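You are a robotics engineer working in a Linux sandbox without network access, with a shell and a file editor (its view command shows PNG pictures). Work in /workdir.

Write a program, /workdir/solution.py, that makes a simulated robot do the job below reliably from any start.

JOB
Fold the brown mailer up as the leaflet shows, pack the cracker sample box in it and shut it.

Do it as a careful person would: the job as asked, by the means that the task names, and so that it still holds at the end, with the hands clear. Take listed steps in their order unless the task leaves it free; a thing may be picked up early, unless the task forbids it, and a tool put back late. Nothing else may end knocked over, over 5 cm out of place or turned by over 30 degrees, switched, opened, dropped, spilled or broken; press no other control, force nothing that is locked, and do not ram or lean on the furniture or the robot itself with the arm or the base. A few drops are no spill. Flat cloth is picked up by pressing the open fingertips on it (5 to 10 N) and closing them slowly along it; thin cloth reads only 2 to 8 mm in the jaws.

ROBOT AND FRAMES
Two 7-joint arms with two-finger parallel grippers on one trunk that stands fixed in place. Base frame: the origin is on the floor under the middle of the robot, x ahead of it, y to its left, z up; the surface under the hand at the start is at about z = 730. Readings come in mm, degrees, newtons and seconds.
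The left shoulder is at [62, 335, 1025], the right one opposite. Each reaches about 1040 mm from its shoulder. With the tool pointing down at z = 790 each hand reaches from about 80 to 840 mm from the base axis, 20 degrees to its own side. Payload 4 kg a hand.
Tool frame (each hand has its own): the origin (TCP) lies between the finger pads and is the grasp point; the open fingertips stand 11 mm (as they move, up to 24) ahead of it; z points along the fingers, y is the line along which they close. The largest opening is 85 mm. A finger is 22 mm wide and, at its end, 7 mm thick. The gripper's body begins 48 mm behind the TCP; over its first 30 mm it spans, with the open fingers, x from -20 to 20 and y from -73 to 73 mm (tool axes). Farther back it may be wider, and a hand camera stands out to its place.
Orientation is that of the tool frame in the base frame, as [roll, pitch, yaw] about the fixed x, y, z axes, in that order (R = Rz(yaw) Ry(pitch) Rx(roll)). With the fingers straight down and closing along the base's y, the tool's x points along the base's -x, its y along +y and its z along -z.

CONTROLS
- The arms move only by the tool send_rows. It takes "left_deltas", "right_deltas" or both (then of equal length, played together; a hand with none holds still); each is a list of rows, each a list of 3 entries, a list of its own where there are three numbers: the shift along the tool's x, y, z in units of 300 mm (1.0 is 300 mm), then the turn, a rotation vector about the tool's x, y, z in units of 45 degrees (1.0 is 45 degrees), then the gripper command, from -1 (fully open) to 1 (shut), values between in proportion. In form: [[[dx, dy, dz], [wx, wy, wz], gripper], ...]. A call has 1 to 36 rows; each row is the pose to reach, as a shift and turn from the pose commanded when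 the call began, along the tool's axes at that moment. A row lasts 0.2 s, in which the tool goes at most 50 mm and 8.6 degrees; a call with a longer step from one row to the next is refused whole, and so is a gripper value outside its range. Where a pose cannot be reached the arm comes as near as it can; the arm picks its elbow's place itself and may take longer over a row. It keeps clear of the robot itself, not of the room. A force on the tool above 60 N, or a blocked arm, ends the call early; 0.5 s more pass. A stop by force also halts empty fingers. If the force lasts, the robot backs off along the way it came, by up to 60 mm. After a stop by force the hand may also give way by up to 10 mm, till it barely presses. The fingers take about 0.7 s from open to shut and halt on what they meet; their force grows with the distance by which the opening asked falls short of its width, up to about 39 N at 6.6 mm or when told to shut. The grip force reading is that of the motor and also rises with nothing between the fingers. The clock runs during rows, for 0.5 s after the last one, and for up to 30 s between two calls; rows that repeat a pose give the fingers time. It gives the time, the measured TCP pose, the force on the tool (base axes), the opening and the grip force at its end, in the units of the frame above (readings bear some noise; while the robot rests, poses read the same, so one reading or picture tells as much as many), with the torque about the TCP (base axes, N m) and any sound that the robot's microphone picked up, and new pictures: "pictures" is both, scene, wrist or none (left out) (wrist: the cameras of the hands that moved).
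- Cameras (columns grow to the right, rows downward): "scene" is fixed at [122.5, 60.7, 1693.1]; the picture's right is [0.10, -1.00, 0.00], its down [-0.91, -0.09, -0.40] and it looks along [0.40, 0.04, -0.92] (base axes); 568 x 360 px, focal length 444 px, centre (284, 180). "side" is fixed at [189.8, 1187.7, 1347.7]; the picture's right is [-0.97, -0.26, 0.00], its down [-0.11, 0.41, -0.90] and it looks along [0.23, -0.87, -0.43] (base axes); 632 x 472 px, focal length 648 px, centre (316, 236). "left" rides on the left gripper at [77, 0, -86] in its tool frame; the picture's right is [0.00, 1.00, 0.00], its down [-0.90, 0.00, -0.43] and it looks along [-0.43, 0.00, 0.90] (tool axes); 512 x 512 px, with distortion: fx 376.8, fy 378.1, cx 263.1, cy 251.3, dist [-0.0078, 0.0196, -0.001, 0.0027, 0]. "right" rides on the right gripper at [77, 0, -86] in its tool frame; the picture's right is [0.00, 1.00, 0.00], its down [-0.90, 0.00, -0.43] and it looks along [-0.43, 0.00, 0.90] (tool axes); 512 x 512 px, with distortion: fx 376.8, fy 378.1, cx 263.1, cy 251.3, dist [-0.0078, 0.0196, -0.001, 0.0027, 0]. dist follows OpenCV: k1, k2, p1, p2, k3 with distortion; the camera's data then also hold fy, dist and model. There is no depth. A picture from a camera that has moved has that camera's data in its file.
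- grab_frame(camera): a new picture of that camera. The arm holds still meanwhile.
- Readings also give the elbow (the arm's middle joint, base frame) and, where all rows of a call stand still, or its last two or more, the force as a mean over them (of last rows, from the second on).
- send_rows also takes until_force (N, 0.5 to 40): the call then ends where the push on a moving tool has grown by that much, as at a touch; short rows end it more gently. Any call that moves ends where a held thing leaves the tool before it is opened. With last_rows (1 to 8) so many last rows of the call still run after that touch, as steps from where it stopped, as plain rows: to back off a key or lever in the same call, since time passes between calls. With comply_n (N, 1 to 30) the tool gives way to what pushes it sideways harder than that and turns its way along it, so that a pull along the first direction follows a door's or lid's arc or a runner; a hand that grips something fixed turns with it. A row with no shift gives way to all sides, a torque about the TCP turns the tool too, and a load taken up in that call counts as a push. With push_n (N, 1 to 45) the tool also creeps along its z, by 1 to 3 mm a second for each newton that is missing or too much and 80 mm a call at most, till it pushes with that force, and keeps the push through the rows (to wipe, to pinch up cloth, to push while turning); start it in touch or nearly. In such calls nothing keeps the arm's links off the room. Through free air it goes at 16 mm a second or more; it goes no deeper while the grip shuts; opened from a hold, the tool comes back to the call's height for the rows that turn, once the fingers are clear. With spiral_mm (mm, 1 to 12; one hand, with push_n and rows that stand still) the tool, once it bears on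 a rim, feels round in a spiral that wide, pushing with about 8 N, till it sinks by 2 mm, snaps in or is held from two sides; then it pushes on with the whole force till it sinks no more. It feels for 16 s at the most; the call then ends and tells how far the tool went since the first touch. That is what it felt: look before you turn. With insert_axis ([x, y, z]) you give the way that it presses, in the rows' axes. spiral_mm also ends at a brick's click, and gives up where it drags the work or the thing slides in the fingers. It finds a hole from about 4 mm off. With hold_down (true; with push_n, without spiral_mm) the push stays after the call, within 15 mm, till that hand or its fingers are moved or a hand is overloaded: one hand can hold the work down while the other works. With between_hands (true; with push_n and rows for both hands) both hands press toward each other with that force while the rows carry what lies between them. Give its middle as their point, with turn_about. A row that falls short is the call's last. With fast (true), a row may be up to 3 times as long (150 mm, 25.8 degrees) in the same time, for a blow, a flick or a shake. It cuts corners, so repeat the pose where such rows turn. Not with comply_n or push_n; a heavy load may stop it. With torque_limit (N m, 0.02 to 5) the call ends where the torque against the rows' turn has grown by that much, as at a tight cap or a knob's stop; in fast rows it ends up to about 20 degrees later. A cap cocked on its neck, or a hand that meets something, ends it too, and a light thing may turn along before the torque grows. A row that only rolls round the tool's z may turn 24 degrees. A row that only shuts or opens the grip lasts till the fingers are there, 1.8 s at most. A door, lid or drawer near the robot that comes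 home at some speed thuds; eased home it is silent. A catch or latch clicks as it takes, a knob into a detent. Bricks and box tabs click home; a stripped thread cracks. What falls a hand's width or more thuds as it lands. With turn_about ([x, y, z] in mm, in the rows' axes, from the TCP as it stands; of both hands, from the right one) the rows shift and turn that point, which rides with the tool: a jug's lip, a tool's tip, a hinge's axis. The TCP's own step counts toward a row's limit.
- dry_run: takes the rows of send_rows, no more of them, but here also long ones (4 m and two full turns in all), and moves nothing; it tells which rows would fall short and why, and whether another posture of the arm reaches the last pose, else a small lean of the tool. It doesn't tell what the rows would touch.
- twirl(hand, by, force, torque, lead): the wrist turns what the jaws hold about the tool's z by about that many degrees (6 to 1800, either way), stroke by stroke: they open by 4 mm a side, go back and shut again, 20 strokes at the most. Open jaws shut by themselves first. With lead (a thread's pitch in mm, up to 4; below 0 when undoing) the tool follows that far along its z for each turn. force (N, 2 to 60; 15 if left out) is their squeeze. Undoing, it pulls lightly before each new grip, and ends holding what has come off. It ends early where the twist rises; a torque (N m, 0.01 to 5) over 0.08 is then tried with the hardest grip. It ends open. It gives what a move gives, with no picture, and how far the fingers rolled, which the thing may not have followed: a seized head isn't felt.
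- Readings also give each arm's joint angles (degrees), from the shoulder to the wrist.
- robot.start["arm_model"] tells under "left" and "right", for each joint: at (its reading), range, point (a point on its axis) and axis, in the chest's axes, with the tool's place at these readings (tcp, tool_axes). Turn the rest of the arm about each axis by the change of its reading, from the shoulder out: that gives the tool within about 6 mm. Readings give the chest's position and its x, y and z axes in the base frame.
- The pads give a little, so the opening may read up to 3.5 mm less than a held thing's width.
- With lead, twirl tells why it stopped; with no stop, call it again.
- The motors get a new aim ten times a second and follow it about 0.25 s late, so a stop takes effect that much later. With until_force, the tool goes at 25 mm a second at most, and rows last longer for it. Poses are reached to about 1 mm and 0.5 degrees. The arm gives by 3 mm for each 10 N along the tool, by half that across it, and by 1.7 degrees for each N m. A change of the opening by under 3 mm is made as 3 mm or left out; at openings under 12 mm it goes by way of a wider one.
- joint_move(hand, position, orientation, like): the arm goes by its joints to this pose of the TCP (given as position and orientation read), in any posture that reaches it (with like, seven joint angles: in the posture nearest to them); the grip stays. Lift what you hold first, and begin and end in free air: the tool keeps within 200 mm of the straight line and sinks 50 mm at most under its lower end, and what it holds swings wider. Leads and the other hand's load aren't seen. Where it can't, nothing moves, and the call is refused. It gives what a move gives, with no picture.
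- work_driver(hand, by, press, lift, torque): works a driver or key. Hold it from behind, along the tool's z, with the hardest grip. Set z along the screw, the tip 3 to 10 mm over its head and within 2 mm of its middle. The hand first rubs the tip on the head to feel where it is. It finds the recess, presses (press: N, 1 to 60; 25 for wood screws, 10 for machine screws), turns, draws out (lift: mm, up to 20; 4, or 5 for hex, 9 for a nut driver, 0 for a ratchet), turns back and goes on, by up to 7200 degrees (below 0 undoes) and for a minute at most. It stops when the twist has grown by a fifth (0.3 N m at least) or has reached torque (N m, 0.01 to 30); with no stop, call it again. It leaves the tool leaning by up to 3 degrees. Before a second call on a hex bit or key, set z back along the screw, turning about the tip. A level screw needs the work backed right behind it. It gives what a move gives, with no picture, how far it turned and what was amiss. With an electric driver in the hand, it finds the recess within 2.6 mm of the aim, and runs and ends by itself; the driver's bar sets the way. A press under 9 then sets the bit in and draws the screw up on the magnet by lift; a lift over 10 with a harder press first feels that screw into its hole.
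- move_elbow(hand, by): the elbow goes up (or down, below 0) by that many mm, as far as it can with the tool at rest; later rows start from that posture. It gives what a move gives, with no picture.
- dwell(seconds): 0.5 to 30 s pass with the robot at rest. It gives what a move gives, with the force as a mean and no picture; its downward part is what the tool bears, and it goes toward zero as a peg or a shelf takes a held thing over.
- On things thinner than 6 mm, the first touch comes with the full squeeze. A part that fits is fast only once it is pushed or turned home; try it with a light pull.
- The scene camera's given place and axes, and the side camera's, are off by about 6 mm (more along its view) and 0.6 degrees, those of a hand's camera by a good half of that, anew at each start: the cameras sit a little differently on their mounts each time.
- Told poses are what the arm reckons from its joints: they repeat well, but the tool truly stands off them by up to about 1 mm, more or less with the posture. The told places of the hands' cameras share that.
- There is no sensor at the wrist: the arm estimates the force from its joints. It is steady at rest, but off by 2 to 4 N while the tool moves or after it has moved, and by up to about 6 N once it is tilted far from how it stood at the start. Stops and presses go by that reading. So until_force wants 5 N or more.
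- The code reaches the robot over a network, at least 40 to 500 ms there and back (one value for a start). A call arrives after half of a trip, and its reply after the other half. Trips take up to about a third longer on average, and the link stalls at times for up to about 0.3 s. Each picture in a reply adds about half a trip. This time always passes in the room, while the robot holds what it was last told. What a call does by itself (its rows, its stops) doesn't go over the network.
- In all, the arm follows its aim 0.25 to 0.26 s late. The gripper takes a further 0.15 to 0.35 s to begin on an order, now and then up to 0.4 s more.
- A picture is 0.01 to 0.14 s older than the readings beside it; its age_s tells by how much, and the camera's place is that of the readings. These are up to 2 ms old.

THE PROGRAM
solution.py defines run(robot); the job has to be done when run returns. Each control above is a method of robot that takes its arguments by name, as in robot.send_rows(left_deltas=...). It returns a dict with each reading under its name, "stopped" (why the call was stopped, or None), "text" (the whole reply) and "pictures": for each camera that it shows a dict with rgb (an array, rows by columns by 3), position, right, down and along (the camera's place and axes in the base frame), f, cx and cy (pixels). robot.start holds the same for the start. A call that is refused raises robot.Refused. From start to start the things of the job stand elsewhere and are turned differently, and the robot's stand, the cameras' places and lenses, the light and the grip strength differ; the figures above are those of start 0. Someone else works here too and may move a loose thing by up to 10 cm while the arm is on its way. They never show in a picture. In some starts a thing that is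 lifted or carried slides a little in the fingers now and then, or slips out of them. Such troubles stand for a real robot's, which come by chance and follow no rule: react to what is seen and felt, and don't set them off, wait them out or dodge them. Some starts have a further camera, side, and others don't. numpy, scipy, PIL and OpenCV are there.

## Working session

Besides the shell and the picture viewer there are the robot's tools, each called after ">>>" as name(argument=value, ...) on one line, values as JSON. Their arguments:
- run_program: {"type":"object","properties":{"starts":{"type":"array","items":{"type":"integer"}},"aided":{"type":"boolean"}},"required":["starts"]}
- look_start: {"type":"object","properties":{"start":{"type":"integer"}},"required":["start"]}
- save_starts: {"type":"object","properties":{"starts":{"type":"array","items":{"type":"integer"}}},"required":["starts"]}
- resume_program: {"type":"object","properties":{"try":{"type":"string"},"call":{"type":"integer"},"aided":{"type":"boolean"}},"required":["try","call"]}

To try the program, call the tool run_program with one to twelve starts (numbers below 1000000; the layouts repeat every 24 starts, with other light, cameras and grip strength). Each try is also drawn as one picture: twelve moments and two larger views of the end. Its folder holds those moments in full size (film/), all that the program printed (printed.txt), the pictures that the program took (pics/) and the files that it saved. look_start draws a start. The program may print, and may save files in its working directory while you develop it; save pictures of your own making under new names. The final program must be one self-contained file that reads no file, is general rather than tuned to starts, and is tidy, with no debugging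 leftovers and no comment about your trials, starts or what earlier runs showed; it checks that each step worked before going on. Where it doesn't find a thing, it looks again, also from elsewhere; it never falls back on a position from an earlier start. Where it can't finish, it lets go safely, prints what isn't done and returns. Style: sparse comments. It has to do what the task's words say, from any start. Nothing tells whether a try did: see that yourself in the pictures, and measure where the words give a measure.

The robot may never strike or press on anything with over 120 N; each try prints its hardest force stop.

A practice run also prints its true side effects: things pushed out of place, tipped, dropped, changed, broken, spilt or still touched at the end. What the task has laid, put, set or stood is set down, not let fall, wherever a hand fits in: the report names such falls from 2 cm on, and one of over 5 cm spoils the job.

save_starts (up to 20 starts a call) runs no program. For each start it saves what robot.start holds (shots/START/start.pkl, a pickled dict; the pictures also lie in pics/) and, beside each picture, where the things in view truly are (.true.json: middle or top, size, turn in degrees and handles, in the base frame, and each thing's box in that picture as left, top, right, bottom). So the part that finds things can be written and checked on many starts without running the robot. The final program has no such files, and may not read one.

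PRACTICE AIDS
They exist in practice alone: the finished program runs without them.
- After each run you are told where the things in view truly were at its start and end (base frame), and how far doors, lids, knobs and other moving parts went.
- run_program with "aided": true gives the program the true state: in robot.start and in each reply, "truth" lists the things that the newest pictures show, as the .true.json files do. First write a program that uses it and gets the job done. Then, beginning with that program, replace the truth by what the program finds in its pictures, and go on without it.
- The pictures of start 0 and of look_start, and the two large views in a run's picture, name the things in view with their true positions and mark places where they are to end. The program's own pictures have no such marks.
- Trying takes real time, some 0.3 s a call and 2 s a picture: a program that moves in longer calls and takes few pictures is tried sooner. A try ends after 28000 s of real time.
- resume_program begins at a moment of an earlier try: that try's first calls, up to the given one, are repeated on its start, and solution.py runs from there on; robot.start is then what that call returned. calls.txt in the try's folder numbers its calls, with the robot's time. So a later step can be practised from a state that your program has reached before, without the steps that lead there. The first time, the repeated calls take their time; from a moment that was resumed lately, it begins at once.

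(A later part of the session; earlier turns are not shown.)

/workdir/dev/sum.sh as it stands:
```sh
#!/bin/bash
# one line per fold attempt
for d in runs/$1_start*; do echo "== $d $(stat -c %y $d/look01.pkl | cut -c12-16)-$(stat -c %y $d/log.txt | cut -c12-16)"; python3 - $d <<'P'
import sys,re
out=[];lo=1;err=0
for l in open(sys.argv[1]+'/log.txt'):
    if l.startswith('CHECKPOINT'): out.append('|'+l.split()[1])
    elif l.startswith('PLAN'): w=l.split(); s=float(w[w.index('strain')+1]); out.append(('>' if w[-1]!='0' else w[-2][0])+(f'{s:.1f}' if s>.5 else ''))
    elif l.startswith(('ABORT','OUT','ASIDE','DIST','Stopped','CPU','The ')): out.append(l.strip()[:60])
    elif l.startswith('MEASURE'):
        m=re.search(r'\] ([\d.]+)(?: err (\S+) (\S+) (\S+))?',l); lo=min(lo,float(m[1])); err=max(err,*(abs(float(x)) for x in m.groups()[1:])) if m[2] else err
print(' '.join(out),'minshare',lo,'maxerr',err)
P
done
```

>>> run_program(starts=[0,1,3,4,5,6,7,9], aided=true)

```text
start 0: the program ran to its end; ended at 1286 s after 595 calls; force stops 0; side effects: none; picture: runs/052_start0/film.png
truly, at the start (base frame, mm): brown mailer middle [466.0, 148.0, 731.0], turned 38.0 degrees; cracker sample box middle [438.0, -148.0, 744.0], turned 147.0 degrees; brown mailer inside top [464.0, 151.0, 733.0], turned 38.0 degrees; brown mailer right back ear middle [509.0, 292.0, 731.0], turned to 0.0 degrees (shut 90.0, open 0.0); brown mailer left front ear middle [424.0, 5.0, 731.0], turned to -0.0 degrees (shut 90.0, open 0.0); brown mailer right wall top middle [588.0, 244.0, 731.0], turned to 0.0 degrees (shut 90.0, open 0.0); brown mailer right inner wall middle [611.0, 262.0, 731.0], turned to 0.0 degrees (shut 90.0, open 0.0); brown mailer right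 lid wing middle [441.0, 353.0, 731.0], turned to 0.0 degrees (shut 90.0, open 0.0); brown mailer right outer wall middle [565.0, 225.0, 731.0], turned to 0.0 degrees (shut 90.0, open 0.0); brown mailer front wall middle [520.0, 79.0, 731.0], turned to 0.0 degrees (shut 90.0, open 0.0); mailer leaflet middle [805.0, -49.0, 863.0], turned -116.0 degrees; brown mailer back wall middle [412.0, 218.0, 731.0], turned to -0.0 degrees (shut 90.0, open 0.0); brown mailer lid middle [358.0, 285.0, 731.0], turned to -0.0 degrees (shut 90.0, open 0.0); brown mailer right front ear middle [616.0, 155.0, 731.0], turned to -0.0 degrees (shut 90.0, open 0.0); brown mailer left outer wall middle [368.0, 71.0, 731.0], turned to 0.0 degrees (shut 90.0, open 0.0); brown mailer left wall top middle [344.0, 53.0, 731.0], turned to 0.0 degrees (shut 90.0, open 0.0)
truly, at the end (base frame, mm): brown mailer middle [537.0, -89.0, 731.0], turned -21.0 degrees; cracker sample box middle [541.0, -85.0, 747.0], turned 163.0 degrees; brown mailer inside top [538.0, -85.0, 733.0], turned -21.0 degrees; brown mailer tuck flap middle [518.0, -139.0, 869.0], turned to -16.5 degrees (shut 90.0, open 0.0); brown mailer lid middle [540.0, -79.0, 818.0], turned to 55.1 degrees (shut 90.0, open 0.0); brown mailer right lid wing middle [616.0, -121.0, 803.0], turned to 94.9 degrees (shut 90.0, open 0.0); brown mailer front wall middle [515.0, -147.0, 758.0], turned to 89.6 degrees (shut 90.0, open 0.0); brown mailer left lid wing middle [456.0, -61.0, 803.0], turned to 96.0 degrees (shut 90.0, open 0.0); brown mailer right wall top middle [626.0, -123.0, 785.0], turned to 78.7 degrees (shut 90.0, open 0.0); brown mailer right front ear middle [613.0, -155.0, 757.0], turned to 89.5 degrees (shut 90.0, open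 0.0); brown mailer left wall top middle [447.0, -55.0, 785.0], turned to 77.8 degrees (shut 90.0, open 0.0); brown mailer left back ear middle [459.0, -24.0, 756.0], turned to 89.6 degrees (shut 90.0, open 0.0); brown mailer right inner wall middle [622.0, -121.0, 760.0], turned to 100.4 degrees (shut 90.0, open 0.0); brown mailer left front ear middle [435.0, -88.0, 757.0], turned to 89.5 degrees (shut 90.0, open 0.0); brown mailer back wall middle [558.0, -32.0, 758.0], turned to 91.2 degrees (shut 90.0, open 0.0); brown mailer right outer wall middle [629.0, -124.0, 758.0], turned to 89.6 degrees (shut 90.0, open 0.0)
truly, parts that move: brown mailer right back ear turns from 90 (shut) to 0 (open) degrees: 0 at the start, -61.7 to 144.4 on the way, 89.6 at the end; brown mailer left front ear turns from 90 (shut) to 0 (open) degrees: -0 at the start, -47.7 to 149.3 on the way, 89.5 at the end; brown mailer right wall top turns from 90 (shut) to 0 (open) degrees: 0 at the start, -2.3 to 80.4 on the way, 78.7 at the end; brown mailer right inner wall turns from 90 (shut) to 0 (open) degrees: 0 at the start, 0 to 125.2 on the way, 100.4 at the end; brown mailer right lid wing turns from 90 (shut) to 0 (open) degrees: 0 at the start, 0 to 164.6 on the way, 94.9 at the end; brown mailer right outer wall turns from 90 (shut) to 0 (open) degrees: 0 at the start, 0 to 91.2 on the way, 89.6 at the end; brown mailer front wall turns from 90 (shut) to 0 (open) degrees: 0 at the start, 0 to 151.6 on the way, 89.6 at the end; brown mailer back wall turns from 90 (shut) to 0 (open) degrees: -0 at the start, -0 to 155.8 on the way, 91.2 at the end
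Stopped: could not shut the lid. Not done: shut the lid.

start 1: the program ran to its end; ended at 1346 s after 677 calls; force stops 13, the hardest at 89 N; side effects: none; picture: runs/052_start1/film.png
truly, at the start (base frame, mm): brown mailer middle [609.0, 257.0, 731.0], turned -125.0 degrees; cracker sample box middle [427.0, -13.0, 744.0], turned -50.0 degrees; brown mailer inside top [613.0, 255.0, 733.0], turned -125.0 degrees; brown mailer front wall middle [537.0, 307.0, 731.0], turned to 0.0 degrees (shut 90.0, open 0.0); brown mailer left front ear middle [608.0, 407.0, 731.0], turned to -0.0 degrees (shut 90.0, open 0.0); brown mailer right front ear middle [468.0, 206.0, 731.0], turned to -0.0 degrees (shut 90.0, open 0.0); brown mailer right inner wall middle [504.0, 106.0, 731.0], turned to 0.0 degrees (shut 90.0, open 0.0); brown mailer left outer wall middle [681.0, 360.0, 731.0], turned to 0.0 degrees (shut 90.0, open 0.0); brown mailer left wall top middle [698.0, 384.0, 731.0], turned to 0.0 degrees (shut 90.0, open 0.0); brown mailer right wall top middle [521.0, 130.0, 731.0], turned to 0.0 degrees (shut 90.0, open 0.0); brown mailer right outer wall middle [538.0, 155.0, 731.0], turned to 0.0 degrees (shut 90.0, open 0.0); brown mailer left inner wall middle [714.0, 409.0, 731.0], turned to 0.0 degrees (shut 90.0, open 0.0); brown mailer back wall middle [682.0, 207.0, 731.0], turned to -0.0 degrees (shut 90.0, open 0.0); brown mailer left back ear middle [750.0, 308.0, 731.0], turned to 0.0 degrees (shut 90.0, open 0.0); brown mailer right back ear middle [611.0, 107.0, 731.0], turned to 0.0 degrees (shut 90.0, open 0.0); brown mailer lid middle [753.0, 158.0, 731.0], turned to -0.0 degrees (shut 90.0, open 0.0)
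truly, at the end (base frame, mm): brown mailer middle [560.0, -93.0, 731.0], turned -11.0 degrees; cracker sample box middle [552.0, -124.0, 747.0], turned -11.0 degrees; brown mailer inside top [560.0, -89.0, 733.0], turned -11.0 degrees; brown mailer tuck flap middle [549.0, -149.0, 865.0], turned to -5.6 degrees (shut 90.0, open 0.0); brown mailer lid middle [562.0, -82.0, 818.0], turned to 55.3 degrees (shut 90.0, open 0.0); brown mailer left lid wing middle [475.0, -78.0, 803.0], turned to 94.0 degrees (shut 90.0, open 0.0); brown mailer front wall middle [548.0, -153.0, 758.0], turned to 90.9 degrees (shut 90.0, open 0.0); brown mailer right lid wing middle [643.0, -111.0, 803.0], turned to 95.1 degrees (shut 90.0, open 0.0); brown mailer left wall top middle [466.0, -74.0, 785.0], turned to 78.6 degrees (shut 90.0, open 0.0); brown mailer left front ear middle [460.0, -108.0, 756.0], turned to 89.6 degrees (shut 90.0, open 0.0); brown mailer right wall top middle [653.0, -112.0, 785.0], turned to 85.2 degrees (shut 90.0, open 0.0); brown mailer back wall middle [572.0, -33.0, 758.0], turned to 91.0 degrees (shut 90.0, open 0.0); brown mailer left back ear middle [473.0, -41.0, 756.0], turned to 89.6 degrees (shut 90.0, open 0.0); brown mailer right front ear middle [646.0, -145.0, 756.0], turned to 89.5 degrees (shut 90.0, open 0.0); brown mailer left inner wall middle [470.0, -75.0, 760.0], turned to 100.4 degrees (shut 90.0, open 0.0); brown mailer left outer wall middle [463.0, -74.0, 758.0], turned to 89.6 degrees (shut 90.0, open 0.0)
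truly, parts that move: brown mailer front wall turns from 90 (shut) to 0 (open) degrees: 0 at the start, 0 to 147.7 on the way, 90.9 at the end; brown mailer left front ear turns from 90 (shut) to 0 (open) degrees: -0 at the start, -31.2 to 146.5 on the way, 89.6 at the end; brown mailer right front ear turns from 90 (shut) to 0 (open) degrees: -0 at the start, -31.2 to 151.1 on the way, 89.5 at the end; brown mailer right inner wall turns from 90 (shut) to 0 (open) degrees: 0 at the start, 0 to 122.1 on the way, 94 at the end; brown mailer left outer wall turns from 90 (shut) to 0 (open) degrees: 0 at the start, 0 to 90.6 on the way, 89.6 at the end; brown mailer left wall top turns from 90 (shut) to 0 (open) degrees: 0 at the start, 0 to 80.6 on the way, 78.6 at the end; brown mailer right wall top turns from 90 (shut) to 0 (open) degrees: 0 at the start, 0 to 87.1 on the way, 85.2 at the end; brown mailer right outer wall turns from 90 (shut) to 0 (open) degrees: 0 at the start, 0 to 90.5 on the way, 89.5 at the end
Stopped: could not shut the lid. Not done: shut the lid.

start 3: the program ran to its end; ended at 870 s after 457 calls; force stops 0; side effects: none; picture: runs/052_start3/film.png
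truly, at the start (base frame, mm): brown mailer middle [573.0, 223.0, 731.0], turned 6.0 degrees; cracker sample box middle [415.0, 1.0, 744.0], turned -88.0 degrees; brown mailer inside top [572.0, 227.0, 733.0], turned 6.0 degrees; brown mailer left lid wing middle [447.0, 387.0, 731.0], turned to 0.0 degrees (shut 90.0, open 0.0); brown mailer lid middle [553.0, 397.0, 731.0], turned to -0.0 degrees (shut 90.0, open 0.0); brown mailer back wall middle [563.0, 311.0, 731.0], turned to -0.0 degrees (shut 90.0, open 0.0); brown mailer left back ear middle [442.0, 296.0, 731.0], turned to 0.0 degrees (shut 90.0, open 0.0); brown mailer tuck flap middle [544.0, 479.0, 731.0], turned to 0.0 degrees (shut 90.0, open 0.0); brown mailer right lid wing middle [659.0, 411.0, 731.0], turned to 0.0 degrees (shut 90.0, open 0.0); brown mailer left outer wall middle [448.0, 209.0, 731.0], turned to 0.0 degrees (shut 90.0, open 0.0); brown mailer left front ear middle [461.0, 124.0, 731.0], turned to -0.0 degrees (shut 90.0, open 0.0); brown mailer left wall top middle [419.0, 206.0, 731.0], turned to 0.0 degrees (shut 90.0, open 0.0); brown mailer right back ear middle [684.0, 323.0, 731.0], turned to 0.0 degrees (shut 90.0, open 0.0); brown mailer left inner wall middle [390.0, 203.0, 731.0], turned to 0.0 degrees (shut 90.0, open 0.0); brown mailer right outer wall middle [697.0, 237.0, 731.0], turned to 0.0 degrees (shut 90.0, open 0.0); brown mailer front wall middle [582.0, 136.0, 731.0], turned to 0.0 degrees (shut 90.0, open 0.0)
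truly, at the end (base frame, mm): brown mailer middle [519.0, 105.0, 731.0], turned 0.0 degrees; cracker sample box middle [518.0, 104.0, 747.0], turned 0.0 degrees; brown mailer inside top [519.0, 109.0, 733.0], turned 0.0 degrees; brown mailer lid middle [519.0, 106.0, 782.0], turned to 90.8 degrees (shut 90.0, open 0.0); brown mailer left wall top middle [424.0, 105.0, 785.0], turned to 77.2 degrees (shut 90.0, open 0.0); brown mailer left lid wing middle [433.0, 104.0, 763.0], turned to 93.4 degrees (shut 90.0, open 0.0); brown mailer front wall middle [519.0, 43.0, 758.0], turned to 89.1 degrees (shut 90.0, open 0.0); brown mailer tuck flap middle [519.0, 46.0, 757.0], turned to 88.7 degrees (shut 90.0, open 0.0); brown mailer left inner wall middle [427.0, 105.0, 760.0], turned to 101.8 degrees (shut 90.0, open 0.0); brown mailer left front ear middle [424.0, 70.0, 757.0], turned to 89.5 degrees (shut 90.0, open 0.0); brown mailer right wall top middle [614.0, 105.0, 785.0], turned to 84.4 degrees (shut 90.0, open 0.0); brown mailer left outer wall middle [420.0, 105.0, 758.0], turned to 89.6 degrees (shut 90.0, open 0.0); brown mailer left back ear middle [424.0, 139.0, 756.0], turned to 89.6 degrees (shut 90.0, open 0.0); brown mailer back wall middle [519.0, 166.0, 758.0], turned to 91.4 degrees (shut 90.0, open 0.0); brown mailer right lid wing middle [603.0, 104.0, 763.0], turned to 96.9 degrees (shut 90.0, open 0.0); brown mailer right inner wall middle [610.0, 105.0, 759.0], turned to 94.8 degrees (shut 90.0, open 0.0)
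truly, parts that move: brown mailer left lid wing turns from 90 (shut) to 0 (open) degrees: 0 at the start, 0 to 162 on the way, 93.4 at the end; brown mailer lid turns from 90 (shut) to 0 (open) degrees: -0 at the start, -61.8 to 90.8 on the way, 90.8 at the end; brown mailer back wall turns from 90 (shut) to 0 (open) degrees: -0 at the start, -0 to 152.7 on the way, 91.4 at the end; brown mailer left back ear turns from 90 (shut) to 0 (open) degrees: 0 at the start, -50.5 to 142.5 on the way, 89.6 at the end; brown mailer tuck flap turns from 90 (shut) to 0 (open) degrees: 0 at the start, -8.6 to 118.6 on the way, 88.7 at the end; brown mailer right lid wing turns from 90 (shut) to 0 (open) degrees: 0 at the start, 0 to 167.9 on the way, 96.9 at the end; brown mailer left outer wall turns from 90 (shut) to 0 (open) degrees: 0 at the start, 0 to 90.6 on the way, 89.6 at the end; brown mailer left front ear turns from 90 (shut) to 0 (open) degrees: -0 at the start, -49.5 to 149.7 on the way, 89.5 at the end

start 4: the program ran to its end; ended at 453 s after 299 calls; force stops 0; side effects: none; picture: runs/052_start4/film.png
truly, at the start (base frame, mm): brown mailer middle [621.0, 185.0, 731.0], turned 103.0 degrees; cracker sample box middle [360.0, -91.0, 744.0], turned -33.0 degrees; brown mailer inside top [618.0, 184.0, 733.0], turned 103.0 degrees; brown mailer right back ear middle [509.0, 284.0, 731.0], turned to 0.0 degrees (shut 90.0, open 0.0); brown mailer right wall top middle [587.0, 336.0, 731.0], turned to 0.0 degrees (shut 90.0, open 0.0); brown mailer right inner wall middle [580.0, 364.0, 731.0], turned to 0.0 degrees (shut 90.0, open 0.0); brown mailer right outer wall middle [593.0, 307.0, 731.0], turned to 0.0 degrees (shut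 90.0, open 0.0); brown mailer right lid wing middle [426.0, 249.0, 731.0], turned to 0.0 degrees (shut 90.0, open 0.0); brown mailer back wall middle [536.0, 165.0, 731.0], turned to -0.0 degrees (shut 90.0, open 0.0); brown mailer right front ear middle [678.0, 323.0, 731.0], turned to -0.0 degrees (shut 90.0, open 0.0); brown mailer left back ear middle [564.0, 47.0, 731.0], turned to 0.0 degrees (shut 90.0, open 0.0); brown mailer left lid wing middle [474.0, 42.0, 731.0], turned to 0.0 degrees (shut 90.0, open 0.0); brown mailer lid middle [451.0, 146.0, 731.0], turned to -0.0 degrees (shut 90.0, open 0.0); brown mailer left inner wall middle [663.0, 6.0, 731.0], turned to 0.0 degrees (shut 90.0, open 0.0); brown mailer left wall top middle [656.0, 34.0, 731.0], turned to 0.0 degrees (shut 90.0, open 0.0); brown mailer left outer wall middle [650.0, 63.0, 731.0], turned to 0.0 degrees (shut 90.0, open 0.0)
truly, at the end (base frame, mm): brown mailer middle [445.0, 10.0, 732.0], turned 95.0 degrees; cracker sample box middle [631.0, -289.0, 744.0], turned -42.0 degrees; brown mailer inside top [441.0, 10.0, 733.0], turned 95.0 degrees; brown mailer right wall top middle [431.0, 164.0, 732.0], turned to 0.0 degrees (shut 90.0, open 0.0); brown mailer right inner wall middle [429.0, 193.0, 732.0], turned to -0.0 degrees (shut 90.0, open 0.0); brown mailer left inner wall middle [462.0, -174.0, 732.0], turned to -0.0 degrees (shut 90.0, open 0.0); brown mailer right outer wall middle [434.0, 134.0, 732.0], turned to 0.0 degrees (shut 90.0, open 0.0); brown mailer left wall top middle [459.0, -144.0, 732.0], turned to -0.0 degrees (shut 90.0, open 0.0); brown mailer left outer wall middle [457.0, -115.0, 732.0], turned to 0.0 degrees (shut 90.0, open 0.0); brown mailer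 left back ear middle [370.0, -120.0, 732.0], turned to 0.0 degrees (shut 90.0, open 0.0); brown mailer right front ear middle [521.0, 139.0, 732.0], turned to 0.0 degrees (shut 90.0, open 0.0); brown mailer right back ear middle [348.0, 124.0, 732.0], turned to 0.1 degrees (shut 90.0, open 0.0); brown mailer left front ear middle [543.0, -104.0, 732.0], turned to 0.0 degrees (shut 90.0, open 0.0); brown mailer left lid wing middle [279.0, -112.0, 732.0], turned to 0.0 degrees (shut 90.0, open 0.0); brown mailer front wall middle [533.0, 18.0, 732.0], turned to 0.1 degrees (shut 90.0, open 0.0); brown mailer back wall middle [358.0, 2.0, 732.0], turned to 0.0 degrees (shut 90.0, open 0.0)
truly, parts that move: brown mailer right back ear turns from 90 (shut) to 0 (open) degrees: 0 at the start, 0 to 0.1 on the way, 0.1 at the end; brown mailer right wall top turns from 90 (shut) to 0 (open) degrees: 0 at the start, 0 to 0 on the way, 0 at the end; brown mailer right inner wall turns from 90 (shut) to 0 (open) degrees: 0 at the start, 0 to 0 on the way, -0 at the end; brown mailer right outer wall turns from 90 (shut) to 0 (open) degrees: 0 at the start, 0 to 0.1 on the way, 0 at the end; brown mailer right lid wing turns from 90 (shut) to 0 (open) degrees: 0 at the start, 0 to 0 on the way, 0 at the end; brown mailer back wall turns from 90 (shut) to 0 (open) degrees: -0 at the start, -0 to -0 on the way, 0 at the end; brown mailer right front ear turns from 90 (shut) to 0 (open) degrees: -0 at the start, -0 to -0 on the way, 0 at the end; brown mailer left back ear turns from 90 (shut) to 0 (open) degrees: 0 at the start, 0 to 0 on the way, 0 at the end
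Stopped: could not fold the front wall up. Not done: fold the front wall up, lift the lid off the table, fold the back wall up, turn the right ears in, turn the left ears in, roll the right wall over and lock it, roll the left wall over and lock it, pack the cracker box, bend the right wing in, bend the left wing in, bend the tuck flap in, shut the lid.

start 5: the program ran to its end; ended at 626 s after 343 calls; force stops 0; side effects: none; picture: runs/052_start5/film.png
truly, at the start (base frame, mm): brown mailer middle [601.0, -102.0, 731.0], turned -83.0 degrees; cracker sample box middle [317.0, -142.0, 744.0], turned -154.0 degrees; brown mailer inside top [605.0, -101.0, 733.0], turned -83.0 degrees; mailer leaflet middle [692.0, -435.0, 863.0], turned -154.0 degrees; brown mailer right inner wall middle [622.0, -285.0, 731.0], turned to 0.0 degrees (shut 90.0, open 0.0); brown mailer right wall top middle [618.0, -256.0, 731.0], turned to 0.0 degrees (shut 90.0, open 0.0); brown mailer right front ear middle [528.0, -233.0, 731.0], turned to -0.0 degrees (shut 90.0, open 0.0); brown mailer right outer wall middle [615.0, -226.0, 731.0], turned to 0.0 degrees (shut 90.0, open 0.0); brown mailer left front ear middle [501.0, 10.0, 731.0], turned to -0.0 degrees (shut 90.0, open 0.0); brown mailer right back ear middle [701.0, -213.0, 731.0], turned to 0.0 degrees (shut 90.0, open 0.0); brown mailer left inner wall middle [580.0, 81.0, 731.0], turned to 0.0 degrees (shut 90.0, open 0.0); brown mailer left wall top middle [583.0, 52.0, 731.0], turned to 0.0 degrees (shut 90.0, open 0.0); brown mailer front wall middle [514.0, -112.0, 731.0], turned to 0.0 degrees (shut 90.0, open 0.0); brown mailer left outer wall middle [587.0, 22.0, 731.0],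 turned to 0.0 degrees (shut 90.0, open 0.0); brown mailer right lid wing middle [788.0, -187.0, 731.0], turned to 0.0 degrees (shut 90.0, open 0.0); brown mailer back wall middle [688.0, -92.0, 731.0], turned to -0.0 degrees (shut 90.0, open 0.0)
truly, at the end (base frame, mm): brown mailer middle [548.0, -65.0, 731.0], turned -110.0 degrees; cracker sample box middle [317.0, -142.0, 744.0], turned -154.0 degrees; brown mailer inside top [551.0, -66.0, 733.0], turned -110.0 degrees; brown mailer right lid wing middle [599.0, -196.0, 839.0], turned to 0.1 degrees (shut 90.0, open 0.0); brown mailer tuck flap middle [672.0, -109.0, 909.0], turned to -1.0 degrees (shut 90.0, open 0.0); brown mailer left lid wing middle [670.0, 4.0, 839.0], turned to 0.1 degrees (shut 90.0, open 0.0); brown mailer left wall top middle [580.0, 25.0, 786.0], turned to 72.0 degrees (shut 90.0, open 0.0); brown mailer right wall top middle [516.0, -154.0, 785.0], turned to 85.0 degrees (shut 90.0, open 0.0); brown mailer lid middle [633.0, -95.0, 837.0], turned to -28.4 degrees (shut 90.0, open 0.0); brown mailer left front ear middle [547.0, 37.0, 757.0], turned to 89.6 degrees (shut 90.0, open 0.0); brown mailer left inner wall middle [578.0, 21.0, 761.0], turned to 106.8 degrees (shut 90.0, open 0.0); brown mailer right back ear middle [548.0, -166.0, 757.0], turned to 89.5 degrees (shut 90.0, open 0.0); brown mailer right outer wall middle [514.0, -157.0, 758.0], turned to 89.5 degrees (shut 90.0, open 0.0); brown mailer left outer wall middle [581.0, 28.0, 758.0], turned to 89.8 degrees (shut 90.0, open 0.0); brown mailer right inner wall middle [517.0, -151.0, 759.0], turned to 94.2 degrees (shut 90.0, open 0.0); brown mailer right front ear middle [483.0, -143.0, 757.0], turned to 89.5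 degrees (shut 90.0, open 0.0)
truly, parts that move: brown mailer right inner wall turns from 90 (shut) to 0 (open) degrees: 0 at the start, 0 to 125.1 on the way, 94.2 at the end; brown mailer right wall top turns from 90 (shut) to 0 (open) degrees: 0 at the start, 0 to 86.5 on the way, 85 at the end; brown mailer right front ear turns from 90 (shut) to 0 (open) degrees: -0 at the start, -28.1 to 151 on the way, 89.5 at the end; brown mailer right outer wall turns from 90 (shut) to 0 (open) degrees: 0 at the start, 0 to 90.5 on the way, 89.5 at the end; brown mailer left front ear turns from 90 (shut) to 0 (open) degrees: -0 at the start, -28.1 to 150 on the way, 89.6 at the end; brown mailer right back ear turns from 90 (shut) to 0 (open) degrees: 0 at the start, -32.8 to 141 on the way, 89.5 at the end; brown mailer left inner wall turns from 90 (shut) to 0 (open) degrees: 0 at the start, 0 to 139.7 on the way, 106.8 at the end; brown mailer left wall top turns from 90 (shut) to 0 (open) degrees: 0 at the start, 0 to 80.5 on the way, 72 at the end
Stopped: could not roll the left wall over and lock it. Not done: roll the left wall over and lock it, pack the cracker box, bend the right wing in, bend the left wing in, bend the tuck flap in, shut the lid.

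start 6: the program ran to its end; ended at 1016 s after 551 calls; force stops 0; side effects: none; picture: runs/052_start6/film.png
truly, at the start (base frame, mm): brown mailer middle [328.0, 171.0, 731.0], turned -97.0 degrees; cracker sample box middle [387.0, -169.0, 744.0], turned 165.0 degrees; brown mailer inside top [332.0, 170.0, 733.0], turned -97.0 degrees; brown mailer left lid wing middle [515.0, 256.0, 731.0], turned to 0.0 degrees (shut 90.0, open 0.0); brown mailer left back ear middle [428.0, 282.0, 731.0], turned to 0.0 degrees (shut 90.0, open 0.0); brown mailer left inner wall middle [349.0, 354.0, 731.0], turned to 0.0 degrees (shut 90.0, open 0.0); brown mailer left wall top middle [345.0, 324.0, 731.0], turned to 0.0 degrees (shut 90.0, open 0.0); brown mailer left outer wall middle [342.0, 295.0, 731.0], turned to 0.0 degrees (shut 90.0, open 0.0); brown mailer lid middle [501.0, 151.0, 731.0], turned to -0.0 degrees (shut 90.0, open 0.0); brown mailer back wall middle [415.0, 160.0, 731.0], turned to -0.0 degrees (shut 90.0, open 0.0); brown mailer tuck flap middle [583.0, 141.0, 731.0], turned to -0.0 degrees (shut 90.0, open 0.0); brown mailer right back ear middle [400.0, 39.0, 731.0], turned to 0.0 degrees (shut 90.0, open 0.0); brown mailer right lid wing middle [491.0, 45.0, 731.0], turned to 0.0 degrees (shut 90.0, open 0.0); brown mailer right inner wall middle [307.0, -12.0, 731.0], turned to 0.0 degrees (shut 90.0, open 0.0); brown mailer right wall top middle [310.0, 17.0, 731.0], turned to 0.0 degrees (shut 90.0, open 0.0); brown mailer left front ear middle [256.0, 302.0, 731.0], turned to -0.0 degrees (shut 90.0, open 0.0)
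truly, at the end (base frame, mm): brown mailer middle [456.0, 196.0, 731.0], turned -170.0 degrees; cracker sample box middle [464.0, 198.0, 747.0], turned -171.0 degrees; brown mailer inside top [456.0, 192.0, 733.0], turned -170.0 degrees; brown mailer front wall middle [445.0, 257.0, 758.0], turned to 89.2 degrees (shut 90.0, open 0.0); brown mailer tuck flap middle [445.0, 254.0, 757.0], turned to 88.6 degrees (shut 90.0, open 0.0); brown mailer lid middle [456.0, 196.0, 782.0], turned to 90.9 degrees (shut 90.0, open 0.0); brown mailer left wall top middle [549.0, 213.0, 785.0], turned to 74.0 degrees (shut 90.0, open 0.0); brown mailer left front ear middle [543.0, 247.0, 757.0], turned to 89.6 degrees (shut 90.0, open 0.0); brown mailer right wall top middle [362.0, 180.0, 785.0], turned to 79.5 degrees (shut 90.0, open 0.0); brown mailer back wall middle [466.0, 136.0, 758.0], turned to 91.3 degrees (shut 90.0, open 0.0); brown mailer left lid wing middle [540.0, 212.0, 763.0], turned to 93.6 degrees (shut 90.0, open 0.0); brown mailer right front ear middle [356.0, 214.0, 757.0], turned to 89.5 degrees (shut 90.0, open 0.0); brown mailer left inner wall middle [546.0, 212.0, 760.0], turned to 104.9 degrees (shut 90.0, open 0.0); brown mailer left outer wall middle [553.0, 213.0, 758.0], turned to 89.7 degrees (shut 90.0, open 0.0); brown mailer right lid wing middle [371.0, 182.0, 763.0], turned to 94.8 degrees (shut 90.0, open 0.0); brown mailer right back ear middle [368.0, 146.0, 756.0], turned to 89.6 degrees (shut 90.0, open 0.0)
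truly, parts that move: brown mailer left lid wing turns from 90 (shut) to 0 (open) degrees: 0 at the start, -0.2 to 162 on the way, 93.6 at the end; brown mailer left back ear turns from 90 (shut) to 0 (open) degrees: 0 at the start, -66.7 to 148.3 on the way, 89.6 at the end; brown mailer left inner wall turns from 90 (shut) to 0 (open) degrees: 0 at the start, 0 to 140.4 on the way, 104.9 at the end; brown mailer left wall top turns from 90 (shut) to 0 (open) degrees: 0 at the start, 0 to 80.6 on the way, 74 at the end; brown mailer left outer wall turns from 90 (shut) to 0 (open) degrees: 0 at the start, 0 to 90.6 on the way, 89.7 at the end; brown mailer lid turns from 90 (shut) to 0 (open) degrees: -0 at the start, -68.6 to 90.9 on the way, 90.9 at the end; brown mailer back wall turns from 90 (shut) to 0 (open) degrees: -0 at the start, -0 to 157.4 on the way, 91.3 at the end; brown mailer tuck flap turns from 90 (shut) to 0 (open) degrees: -0 at the start, -8.3 to 119.2 on the way, 88.6 at the end

start 7: the program ran to its end; ended at 870 s after 415 calls; force stops 0; side effects: none; picture: runs/052_start7/film.png
truly, at the start (base frame, mm): brown mailer middle [592.0, 5.0, 731.0], turned -68.0 degrees; cracker sample box middle [527.0, -300.0, 744.0], turned 114.0 degrees; brown mailer inside top [595.0, 7.0, 733.0], turned -68.0 degrees; brown mailer left wall top middle [532.0, 148.0, 731.0], turned to 0.0 degrees (shut 90.0, open 0.0); brown mailer left inner wall middle [521.0, 176.0, 731.0], turned to 0.0 degrees (shut 90.0, open 0.0); brown mailer left outer wall middle [544.0, 121.0, 731.0], turned to 0.0 degrees (shut 90.0, open 0.0); brown mailer left front ear middle [465.0, 85.0, 731.0], turned to -0.0 degrees (shut 90.0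, open 0.0); brown mailer left back ear middle [625.0, 151.0, 731.0], turned to 0.0 degrees (shut 90.0, open 0.0); brown mailer front wall middle [510.0, -28.0, 731.0], turned to 0.0 degrees (shut 90.0, open 0.0); brown mailer back wall middle [673.0, 39.0, 731.0], turned to -0.0 degrees (shut 90.0, open 0.0); brown mailer left lid wing middle [714.0, 171.0, 731.0], turned to 0.0 degrees (shut 90.0, open 0.0); brown mailer right front ear middle [558.0, -141.0, 731.0], turned to -0.0 degrees (shut 90.0, open 0.0); mailer leaflet middle [746.0, -389.0, 863.0], turned -150.0 degrees; brown mailer lid middle [753.0, 72.0, 731.0], turned to -0.0 degrees (shut 90.0, open 0.0); brown mailer right inner wall middle [662.0, -165.0, 731.0], turned to 0.0 degrees (shut 90.0, open 0.0); brown mailer right wall top middle [651.0, -138.0, 731.0], turned to 0.0 degrees (shut 90.0, open 0.0)
truly, at the end (base frame, mm): brown mailer middle [550.0, -70.0, 731.0], turned -20.0 degrees; cracker sample box middle [549.0, -71.0, 747.0], turned 161.0 degrees; brown mailer inside top [551.0, -66.0, 733.0], turned -20.0 degrees; brown mailer front wall middle [528.0, -128.0, 758.0], turned to 89.1 degrees (shut 90.0, open 0.0); brown mailer tuck flap middle [529.0, -125.0, 757.0], turned to 88.7 degrees (shut 90.0, open 0.0); brown mailer lid middle [550.0, -69.0, 782.0], turned to 90.8 degrees (shut 90.0, open 0.0); brown mailer right wall top middle [639.0, -102.0, 785.0], turned to 86.1 degrees (shut 90.0, open 0.0); brown mailer left wall top middle [460.0, -37.0, 785.0], turned to 78.9 degrees (shut 90.0, open 0.0); brown mailer right front ear middle [627.0, -135.0, 757.0], turned to 89.5 degrees (shut 90.0, open 0.0); brown mailer right lid wing middle [630.0, -100.0, 763.0], turned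 to 92.5 degrees (shut 90.0, open 0.0); brown mailer left front ear middle [448.0, -69.0, 757.0], turned to 89.5 degrees (shut 90.0, open 0.0); brown mailer left back ear middle [472.0, -5.0, 756.0], turned to 89.6 degrees (shut 90.0, open 0.0); brown mailer right inner wall middle [636.0, -101.0, 759.0], turned to 93.1 degrees (shut 90.0, open 0.0); brown mailer right outer wall middle [642.0, -104.0, 758.0], turned to 89.5 degrees (shut 90.0, open 0.0); brown mailer left lid wing middle [468.0, -41.0, 763.0], turned to 91.8 degrees (shut 90.0, open 0.0); brown mailer back wall middle [571.0, -13.0, 758.0], turned to 91.4 degrees (shut 90.0, open 0.0)
truly, parts that move: brown mailer left wall top turns from 90 (shut) to 0 (open) degrees: 0 at the start, 0 to 80.5 on the way, 78.9 at the end; brown mailer left inner wall turns from 90 (shut) to 0 (open) degrees: 0 at the start, 0 to 140.7 on the way, 100.2 at the end; brown mailer left outer wall turns from 90 (shut) to 0 (open) degrees: 0 at the start, 0 to 90.6 on the way, 89.6 at the end; brown mailer left front ear turns from 90 (shut) to 0 (open) degrees: -0 at the start, -48.7 to 150.4 on the way, 89.5 at the end; brown mailer left back ear turns from 90 (shut) to 0 (open) degrees: 0 at the start, -46.2 to 144 on the way, 89.6 at the end; brown mailer front wall turns from 90 (shut) to 0 (open) degrees: 0 at the start, 0 to 151.9 on the way, 89.1 at the end; brown mailer back wall turns from 90 (shut) to 0 (open) degrees: -0 at the start, -0 to 151.5 on the way, 91.4 at the end; brown mailer left lid wing turns from 90 (shut) to 0 (open) degrees: 0 at the start, 0 to 158.7 on the way, 91.8 at the end

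start 9: the program ran to its end; ended at 918 s after 425 calls; force stops 0; side effects: none; picture: runs/052_start9/film.png
truly, at the start (base frame, mm): brown mailer middle [625.0, -137.0, 731.0], turned -56.0 degrees; cracker sample box middle [498.0, -302.0, 744.0], turned 136.0 degrees; brown mailer inside top [628.0, -135.0, 733.0], turned -56.0 degrees; brown mailer left inner wall middle [523.0, 16.0, 731.0], turned to 0.0 degrees (shut 90.0, open 0.0); brown mailer left front ear middle [485.0, -84.0, 731.0], turned to -0.0 degrees (shut 90.0, open 0.0); mailer leaflet middle [740.0, -427.0, 863.0], turned -153.0 degrees; brown mailer left wall top middle [539.0, -9.0, 731.0], turned to 0.0 degrees (shut 90.0, open 0.0); brown mailer left outer wall middle [555.0, -34.0, 731.0], turned to 0.0 degrees (shut 90.0, open 0.0); brown mailer right front ear middle [621.0, -287.0, 731.0], turned to -0.0 degrees (shut 90.0, open 0.0); brown mailer left back ear middle [629.0, 12.0, 731.0], turned to 0.0 degrees (shut 90.0, open 0.0); brown mailer front wall middle [552.0, -186.0, 731.0], turned to 0.0 degrees (shut 90.0, open 0.0); brown mailer right inner wall middle [727.0, -291.0, 731.0], turned to 0.0 degrees (shut 90.0, open 0.0); brown mailer right wall top middle [711.0, -266.0, 731.0], turned to 0.0 degrees (shut 90.0, open 0.0); brown mailer right outer wall middle [694.0, -241.0, 731.0], turned to 0.0 degrees (shut 90.0, open 0.0); brown mailer left lid wing middle [712.0, 49.0, 731.0], turned to 0.0 degrees (shut 90.0, open 0.0)
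truly, at the end (base frame, mm): brown mailer middle [517.0, -102.0, 731.0], turned -20.0 degrees; cracker sample box middle [518.0, -104.0, 747.0], turned 159.0 degrees; brown mailer inside top [518.0, -99.0, 733.0], turned -20.0 degrees; brown mailer front wall middle [495.0, -160.0, 758.0], turned to 89.1 degrees (shut 90.0, open 0.0); brown mailer lid middle [517.0, -102.0, 782.0], turned to 90.8 degrees (shut 90.0, open 0.0); brown mailer tuck flap middle [496.0, -158.0, 757.0], turned to 88.7 degrees (shut 90.0, open 0.0); brown mailer right wall top middle [606.0, -135.0, 785.0], turned to 85.3 degrees (shut 90.0, open 0.0); brown mailer right front ear middle [594.0, -168.0, 757.0], turned to 89.5 degrees (shut 90.0, open 0.0); brown mailer left wall top middle [427.0, -69.0, 785.0], turned to 78.7 degrees (shut 90.0, open 0.0); brown mailer right lid wing middle [597.0, -133.0, 763.0], turned to 94.1 degrees (shut 90.0, open 0.0); brown mailer right inner wall middle [602.0, -134.0, 759.0], turned to 93.9 degrees (shut 90.0, open 0.0); brown mailer right outer wall middle [609.0, -136.0, 758.0], turned to 89.5 degrees (shut 90.0, open 0.0); brown mailer left front ear middle [415.0, -102.0, 757.0], turned to 89.5 degrees (shut 90.0, open 0.0); brown mailer left back ear middle [439.0, -38.0, 756.0], turned to 89.6 degrees (shut 90.0, open 0.0); brown mailer back wall middle [538.0, -45.0, 758.0], turned to 91.4 degrees (shut 90.0, open 0.0); brown mailer left lid wing middle [436.0, -74.0, 763.0], turned to 93.7 degrees (shut 90.0, open 0.0)
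truly, parts that move: brown mailer left inner wall turns from 90 (shut) to 0 (open) degrees: 0 at the start, 0 to 140.9 on the way, 100.4 at the end; brown mailer left front ear turns from 90 (shut) to 0 (open) degrees: -0 at the start, -44.6 to 152.3 on the way, 89.5 at the end; brown mailer left wall top turns from 90 (shut) to 0 (open) degrees: 0 at the start, 0 to 80.3 on the way, 78.7 at the end; brown mailer left outer wall turns from 90 (shut) to 0 (open) degrees: 0 at the start, 0 to 90.6 on the way, 89.6 at the end; brown mailer right front ear turns from 90 (shut) to 0 (open) degrees: -0 at the start, -44.6 to 153.4 on the way, 89.5 at the end; brown mailer left back ear turns from 90 (shut) to 0 (open) degrees: 0 at the start, -46.6 to 143.5 on the way, 89.6 at the end; brown mailer front wall turns from 90 (shut) to 0 (open) degrees: 0 at the start, 0 to 150.8 on the way, 89.1 at the end; brown mailer right inner wall turns from 90 (shut) to 0 (open) degrees: 0 at the start, 0 to 125.9 on the way, 93.9 at the end
```

```bash
cd /workdir; dev/sum.sh 052
```

```text
== runs/052_start0 00:46-01:11
|0 r |1 > l |2 l |3 > l |4 r |5 > r |6 > l l l |7 l |8 > r |9 > l |10 l |11 > l l l l Stopped: could not shut the lid. Not done: shut the lid. CPU 47.649887671 291 MB minshare 0.76 maxerr 1.3
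== runs/052_start1 00:46-01:12
|0 l0.5 l0.5 l0.6 l0.6 |1 > l |2 l |3 > l |4 > l |5 r |6 > l |7 l |8 > r |9 > l |10 l |11 > l l > ABORT at [1] None > ABORT at [1] None > ABORT at [1] None > ABORT at [1] None > ABORT at [1] None > ABORT at [1] None > ABORT at [1] None > ABORT at [1] None > ABORT at [1] None > ABORT at [1] None > ABORT at [1] None > ABORT at [1] None > ABORT at [1] None Stopped: could not shut the lid. Not done: shut the lid. CPU 66.387676026 268 MB minshare 0.8 maxerr 1.9
== runs/052_start3 00:46-01:04
|0 > r |1 > l |2 l |3 > l |4 > l |5 r |6 l l |7 l |8 > r |9 l |10 > r |11 > l The cracker box is packed and the mailer is shut. CPU 39.215531669 268 MB minshare 0.77 maxerr 179.9
== runs/052_start4 00:47-00:53
|0 l1.3 ASIDE 0.876263702441087 [ 630. -290.  -42.] >0.6 >0.8 >0.8 >0.9 >0.9 >0.9 >1.0 >1.0 >1.0 >1.0 >1.0 >1.1 >1.1 >1.1 >1.1 Stopped: could not fold the front wall up. Not done: fold th CPU 22.537485783 269 MB minshare 0.86 maxerr 1.7
== runs/052_start5 00:46-00:58
|0 r r |1 > r |2 r |3 > r |4 l |5 > r |6 l l l l Stopped: could not roll the left wall over and lock it. Not  CPU 27.513539418 269 MB minshare 0.79 maxerr 1.8
== runs/052_start6 00:46-01:06
|0 >2.6 ASIDE 1.993836553746538 [ 510. -190.  177.] >1.9 >2.2 l2.1 |1 > l |2 l |3 > l |4 r |5 > r |6 l l l |7 l OUT OF REACH > l |8 r |9 l |10 > r |11 > r r The cracker box is packed and the mailer is shut. CPU 42.477640661 316 MB minshare 0.81 maxerr 2.4
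== runs/052_start7 00:46-01:04
|0 r |1 > l |2 > l |3 > r |4 l |5 r |6 > l |7 r |8 > r |9 > l |10 l |11 > l The cracker box is packed and the mailer is shut. CPU 24.489349695 249 MB minshare 0.86 maxerr 2.6
== runs/052_start9 00:46-01:04
|0 > r |1 > r |2 > l |3 > r |4 l |5 r |6 > l |7 r |8 > r |9 > l |10 l |11 > l The cracker box is packed and the mailer is shut. CPU 27.830983316 268 MB minshare 0.82 maxerr 2.2
```

```bash
cd /workdir && cat > dev/st.sh <<'E'
#!/bin/bash
awk "/CHECKPOINT $2 /{p=1} /CHECKPOINT $(($2+1)) /{p=0} p" runs/$1/log.txt | grep -v 'left the tool' | cut -c1-${3:-150}
E
chmod +x dev/st.sh; dev/st.sh 052_start5 6 | head -62; for s in 0 3 6; do dev/st.sh 052_start$s 6 | grep -E 'MEAS|click'; done
```

```text
CHECKPOINT 6 396.1 [array([ 46,  18,  36,  88, -22,  64, -93]), array([ 38,  16,  49,  93, -28,  68, -70])]
PLAN roll the left wall over and lock it try 0 strain 0.11 [ 549.7  -58.8 -109.7] left 0
CHECK 401s [ 549.8  -58.3 -109.8] 0.69 err -0.7 1.0 -0.2 
  402s r -10 0 81 d1 g30.0/0 F 1 0 1 |  | -1 1 -0 
  403s r -11 0 17 d1 g30.0/0 F 0 0 0 |  | -1 1 -0 
  405s r -10 0 6 d21 g31.9/4 F -1 0 28 |  | -1 1 -0 
  410s l -199 0 43 d1 g45.2/0 F 0 0 1 |  | -1 1 -0 
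  411s l -194 -1 1 d2 g45.6/1 F 1 -1 3 |  | -1 1 -0 
  416s l -148 -1 50 d8 g46.7/4 F -6 3 7 | lt=9 li=61 | 3 2 0 
  418s l -225 35 16 d1 g0.0/17 F 0 0 0 | lt=1 li=29 | 3 2 0 
  421s l -130 36 81 d1 g0.0/17 F -3 -1 1 | lbe=82 lo=37 lt=12 li=59 | 3 2 0 
  423s l -104 36 53 d1 g44.5/1 F -4 0 3 | lbe=86 lo=56 li=94 | 3 2 0 
  424s l -85 36 48 d1 g44.8/2 F -3 0 1 | lfe=88 lbe=88 lo=80 lt=9 li=92 | 3 2 0 
  426s l -83 33 49 d1 g44.5/1 F -1 -1 3 | li=98 | 3 2 0 
  427s l -82 33 48 d2 g40.3/0 F 0 -1 3 | lo=82 li=109 | 3 2 0 
  429s l -83 32 44 d1 g34.6/2 F 2 1 4 | lo=85 li=125 | 3 2 0 
  430s l -84 31 35 d4 g24.7/2 F 6 3 3 | lo=90 li=140 | 3 1 0 
  431s l -86 31 31 d8 g18.6/8 F 8 -1 8 | lt=24 li=135 | 3 1 0 
  433s l -89 31 28 d7 g13.3/10 F 9 0 4 | lt=44 li=128 | 3 1 0 
  436s l -91 31 22 d11 g9.9/4 F 6 -1 17 | lt=58 li=121 | 3 1 0 
  438s l -91 30 20 d16 g9.1/4 F 6 1 24 | lt=62 li=118 | 3 1 0 
  439s l -91 30 18 d17 g9.5/4 F 7 2 25 | lt=80 li=100 | 3 1 0 
   >> heard: click, click
  441s l -91 30 18 d21 g9.5/4 F 6 1 30 |  | 3 1 0 
  441s l -91 30 19 d5 g9.5/5 F 6 0 1 |  | 3 1 0 
  443s l -91 28 20 d5 g30.0/0 F 1 -2 3 |  | 3 1 0 
  445s l -95 32 88 d1 g30.0/0 F 0 0 0 |  | 3 1 0 
  448s r -9 0 80 d1 g30.0/0 F 1 -1 1 |  | 3 1 0 
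UNWIND left [ -24   35  -77   85 -143  -69   37]
    to [ 64  26  69  89 -38  72 -80]
MEASURE 464s [ 548.6  -63.3 -109.6] 0.80 err -1.7 0.9 -0.4 lo=90(118) lt=79(2) li=100(0)
  crackers [ 316.5 -142.8 -152. ] 0.40 err [-0.5 -0.8  2. ] 0
PLAN roll the left wall over and lock it try 1 strain 0.06 [ 548.6  -63.3 -109.6] left 0
CHECK 469s [ 548.5  -62.8 -109.6] 0.61 err -0.9 1.3 -0.1 
  471s r -10 0 80 d1 g30.0/0 F 1 0 0 |  | -1 1 -0 
  472s r -10 0 16 d0 g30.0/0 F 1 -1 0 |  | -1 1 -0 
  474s r -10 0 6 d24 g33.4/6 F -2 -1 35 |  | -1 1 -0 
  482s l -131 37 80 d2 g0.0/17 F 0 -1 2 |  | -1 1 -0 
  484s l -104 37 53 d1 g44.1/0 F 1 1 1 |  | -1 1 -0 
  485s l -86 36 49 d2 g44.1/0 F -1 -2 1 |  | -1 1 -0 
  487s l -83 35 50 d1 g44.1/0 F -1 -1 2 |  | -1 1 -0 
  488s l -83 34 47 d2 g39.9/0 F 0 1 1 |  | -1 1 -0 
  489s l -84 32 43 d1 g32.7/0 F 0 -1 -1 |  | -1 1 -0 
  490s l -89 33 35 d1 g23.9/0 F 0 -1 1 |  | -1 1 -0 
  492s l -93 33 27 d1 g15.2/0 F 2 -1 1 |  | -1 1 -0 
  493s l -96 33 27 d2 g9.5/2 F 1 -1 3 |  | -1 1 -0 
  496s l -96 32 20 d7 g9.5/2 F 0 0 13 | li=102 | -1 1 -0 
  497s l -96 32 21 d1 g9.5/3 F 1 -1 -2 |  | -1 1 -0 
  498s l -96 32 24 d1 g29.6/0 F 1 0 2 | lt=77 | -1 1 -0 
  499s l -96 33 90 d2 g29.6/0 F 0 1 0 |  | -1 1 -0 
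  502s r -9 0 80 d1 g30.0/0 F 0 1 0 |  | 0 0 -0 
UNWIND left [  -8   21  -42   86 -169  -61   57]
    to [ 64  25  66  89 -37  70 -81]
MEASURE 518s [ 547.7  -64.  -109.6] 0.79 err -1.4 0.9 -0.4 lo=90(118) lt=77(2) li=102(0)
  crackers [ 316.5 -142.8 -152. ] 0.40 err [-0.5 -0.8  2. ] 0
PLAN roll the left wall over and lock it try 2 strain 0.06 [ 547.7  -64.  -109.6] left 0
CHECK 524s [ 547.6  -63.3 -109.6] 0.60 err -0.6 1.3 -0.1 
  525s r -10 0 80 d0 g30.4/0 F 0 0 0 |  | -1 1 -0 
  526s r -10 0 17 d0 g30.4/0 F 0 0 1 |  | -1 1 -0 
  528s r -10 -1 6 d27 g33.4/7 F 1 -4 40 |  | -1 1 -0 
  537s l -130 36 80 d1 g0.0/18 F -1 0 0 |  | -1 1 -0 
  539s l -105 36 53 d1 g44.1/0 F -1 0 0 |  | -1 1 -0 
MEASURE 456s [609.8  89.5 -90.2] 0.86 err -0.5 0.2 0.2 lt=0 li=0
   >> heard: click, click
MEASURE 535s [609.7  86.1 -90. ] 0.84 err 0.1 0.3 -0.0 lo=90(120) lt=79(-4) li=100(0)
MEASURE 635s [610.   85.1 -90.2] 0.83 err 0.1 -0.0 0.2 lo=90(120) lt=79(-4) li=100(0)
MEASURE 733s [609.6  84.1 -90.3] 0.82 err 0.1 0.4 0.3 lo=90 lt=78(86) li=101(94)
   >> heard: click, click
MEASURE 474s [ 578.6   29.6 -100. ] 0.79 err 0.4 1.5 -0.0 lo=90(120) lt=79(0) li=100(0)
MEASURE 532s [ 577.7   29.3 -100.1] 0.77 err 0.1 1.3 0.1 lo=90(94) lt=78(86) li=102(94)
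   >> heard: click, click
MEASURE 524s [547.2 120.  -80.3] 0.82 err 1.2 1.6 0.3 lo=90(116) lt=79(2) li=100(0)
MEASURE 583s [546.5 118.9 -80.4] 0.81 err 1.1 1.3 0.4 lo=90(116) lt=77(2) li=102(0)
MEASURE 643s [545.6 117.8 -80.4] 0.83 err 1.2 2.2 0.4 lo=90 lt=74(86) li=105(94)
```

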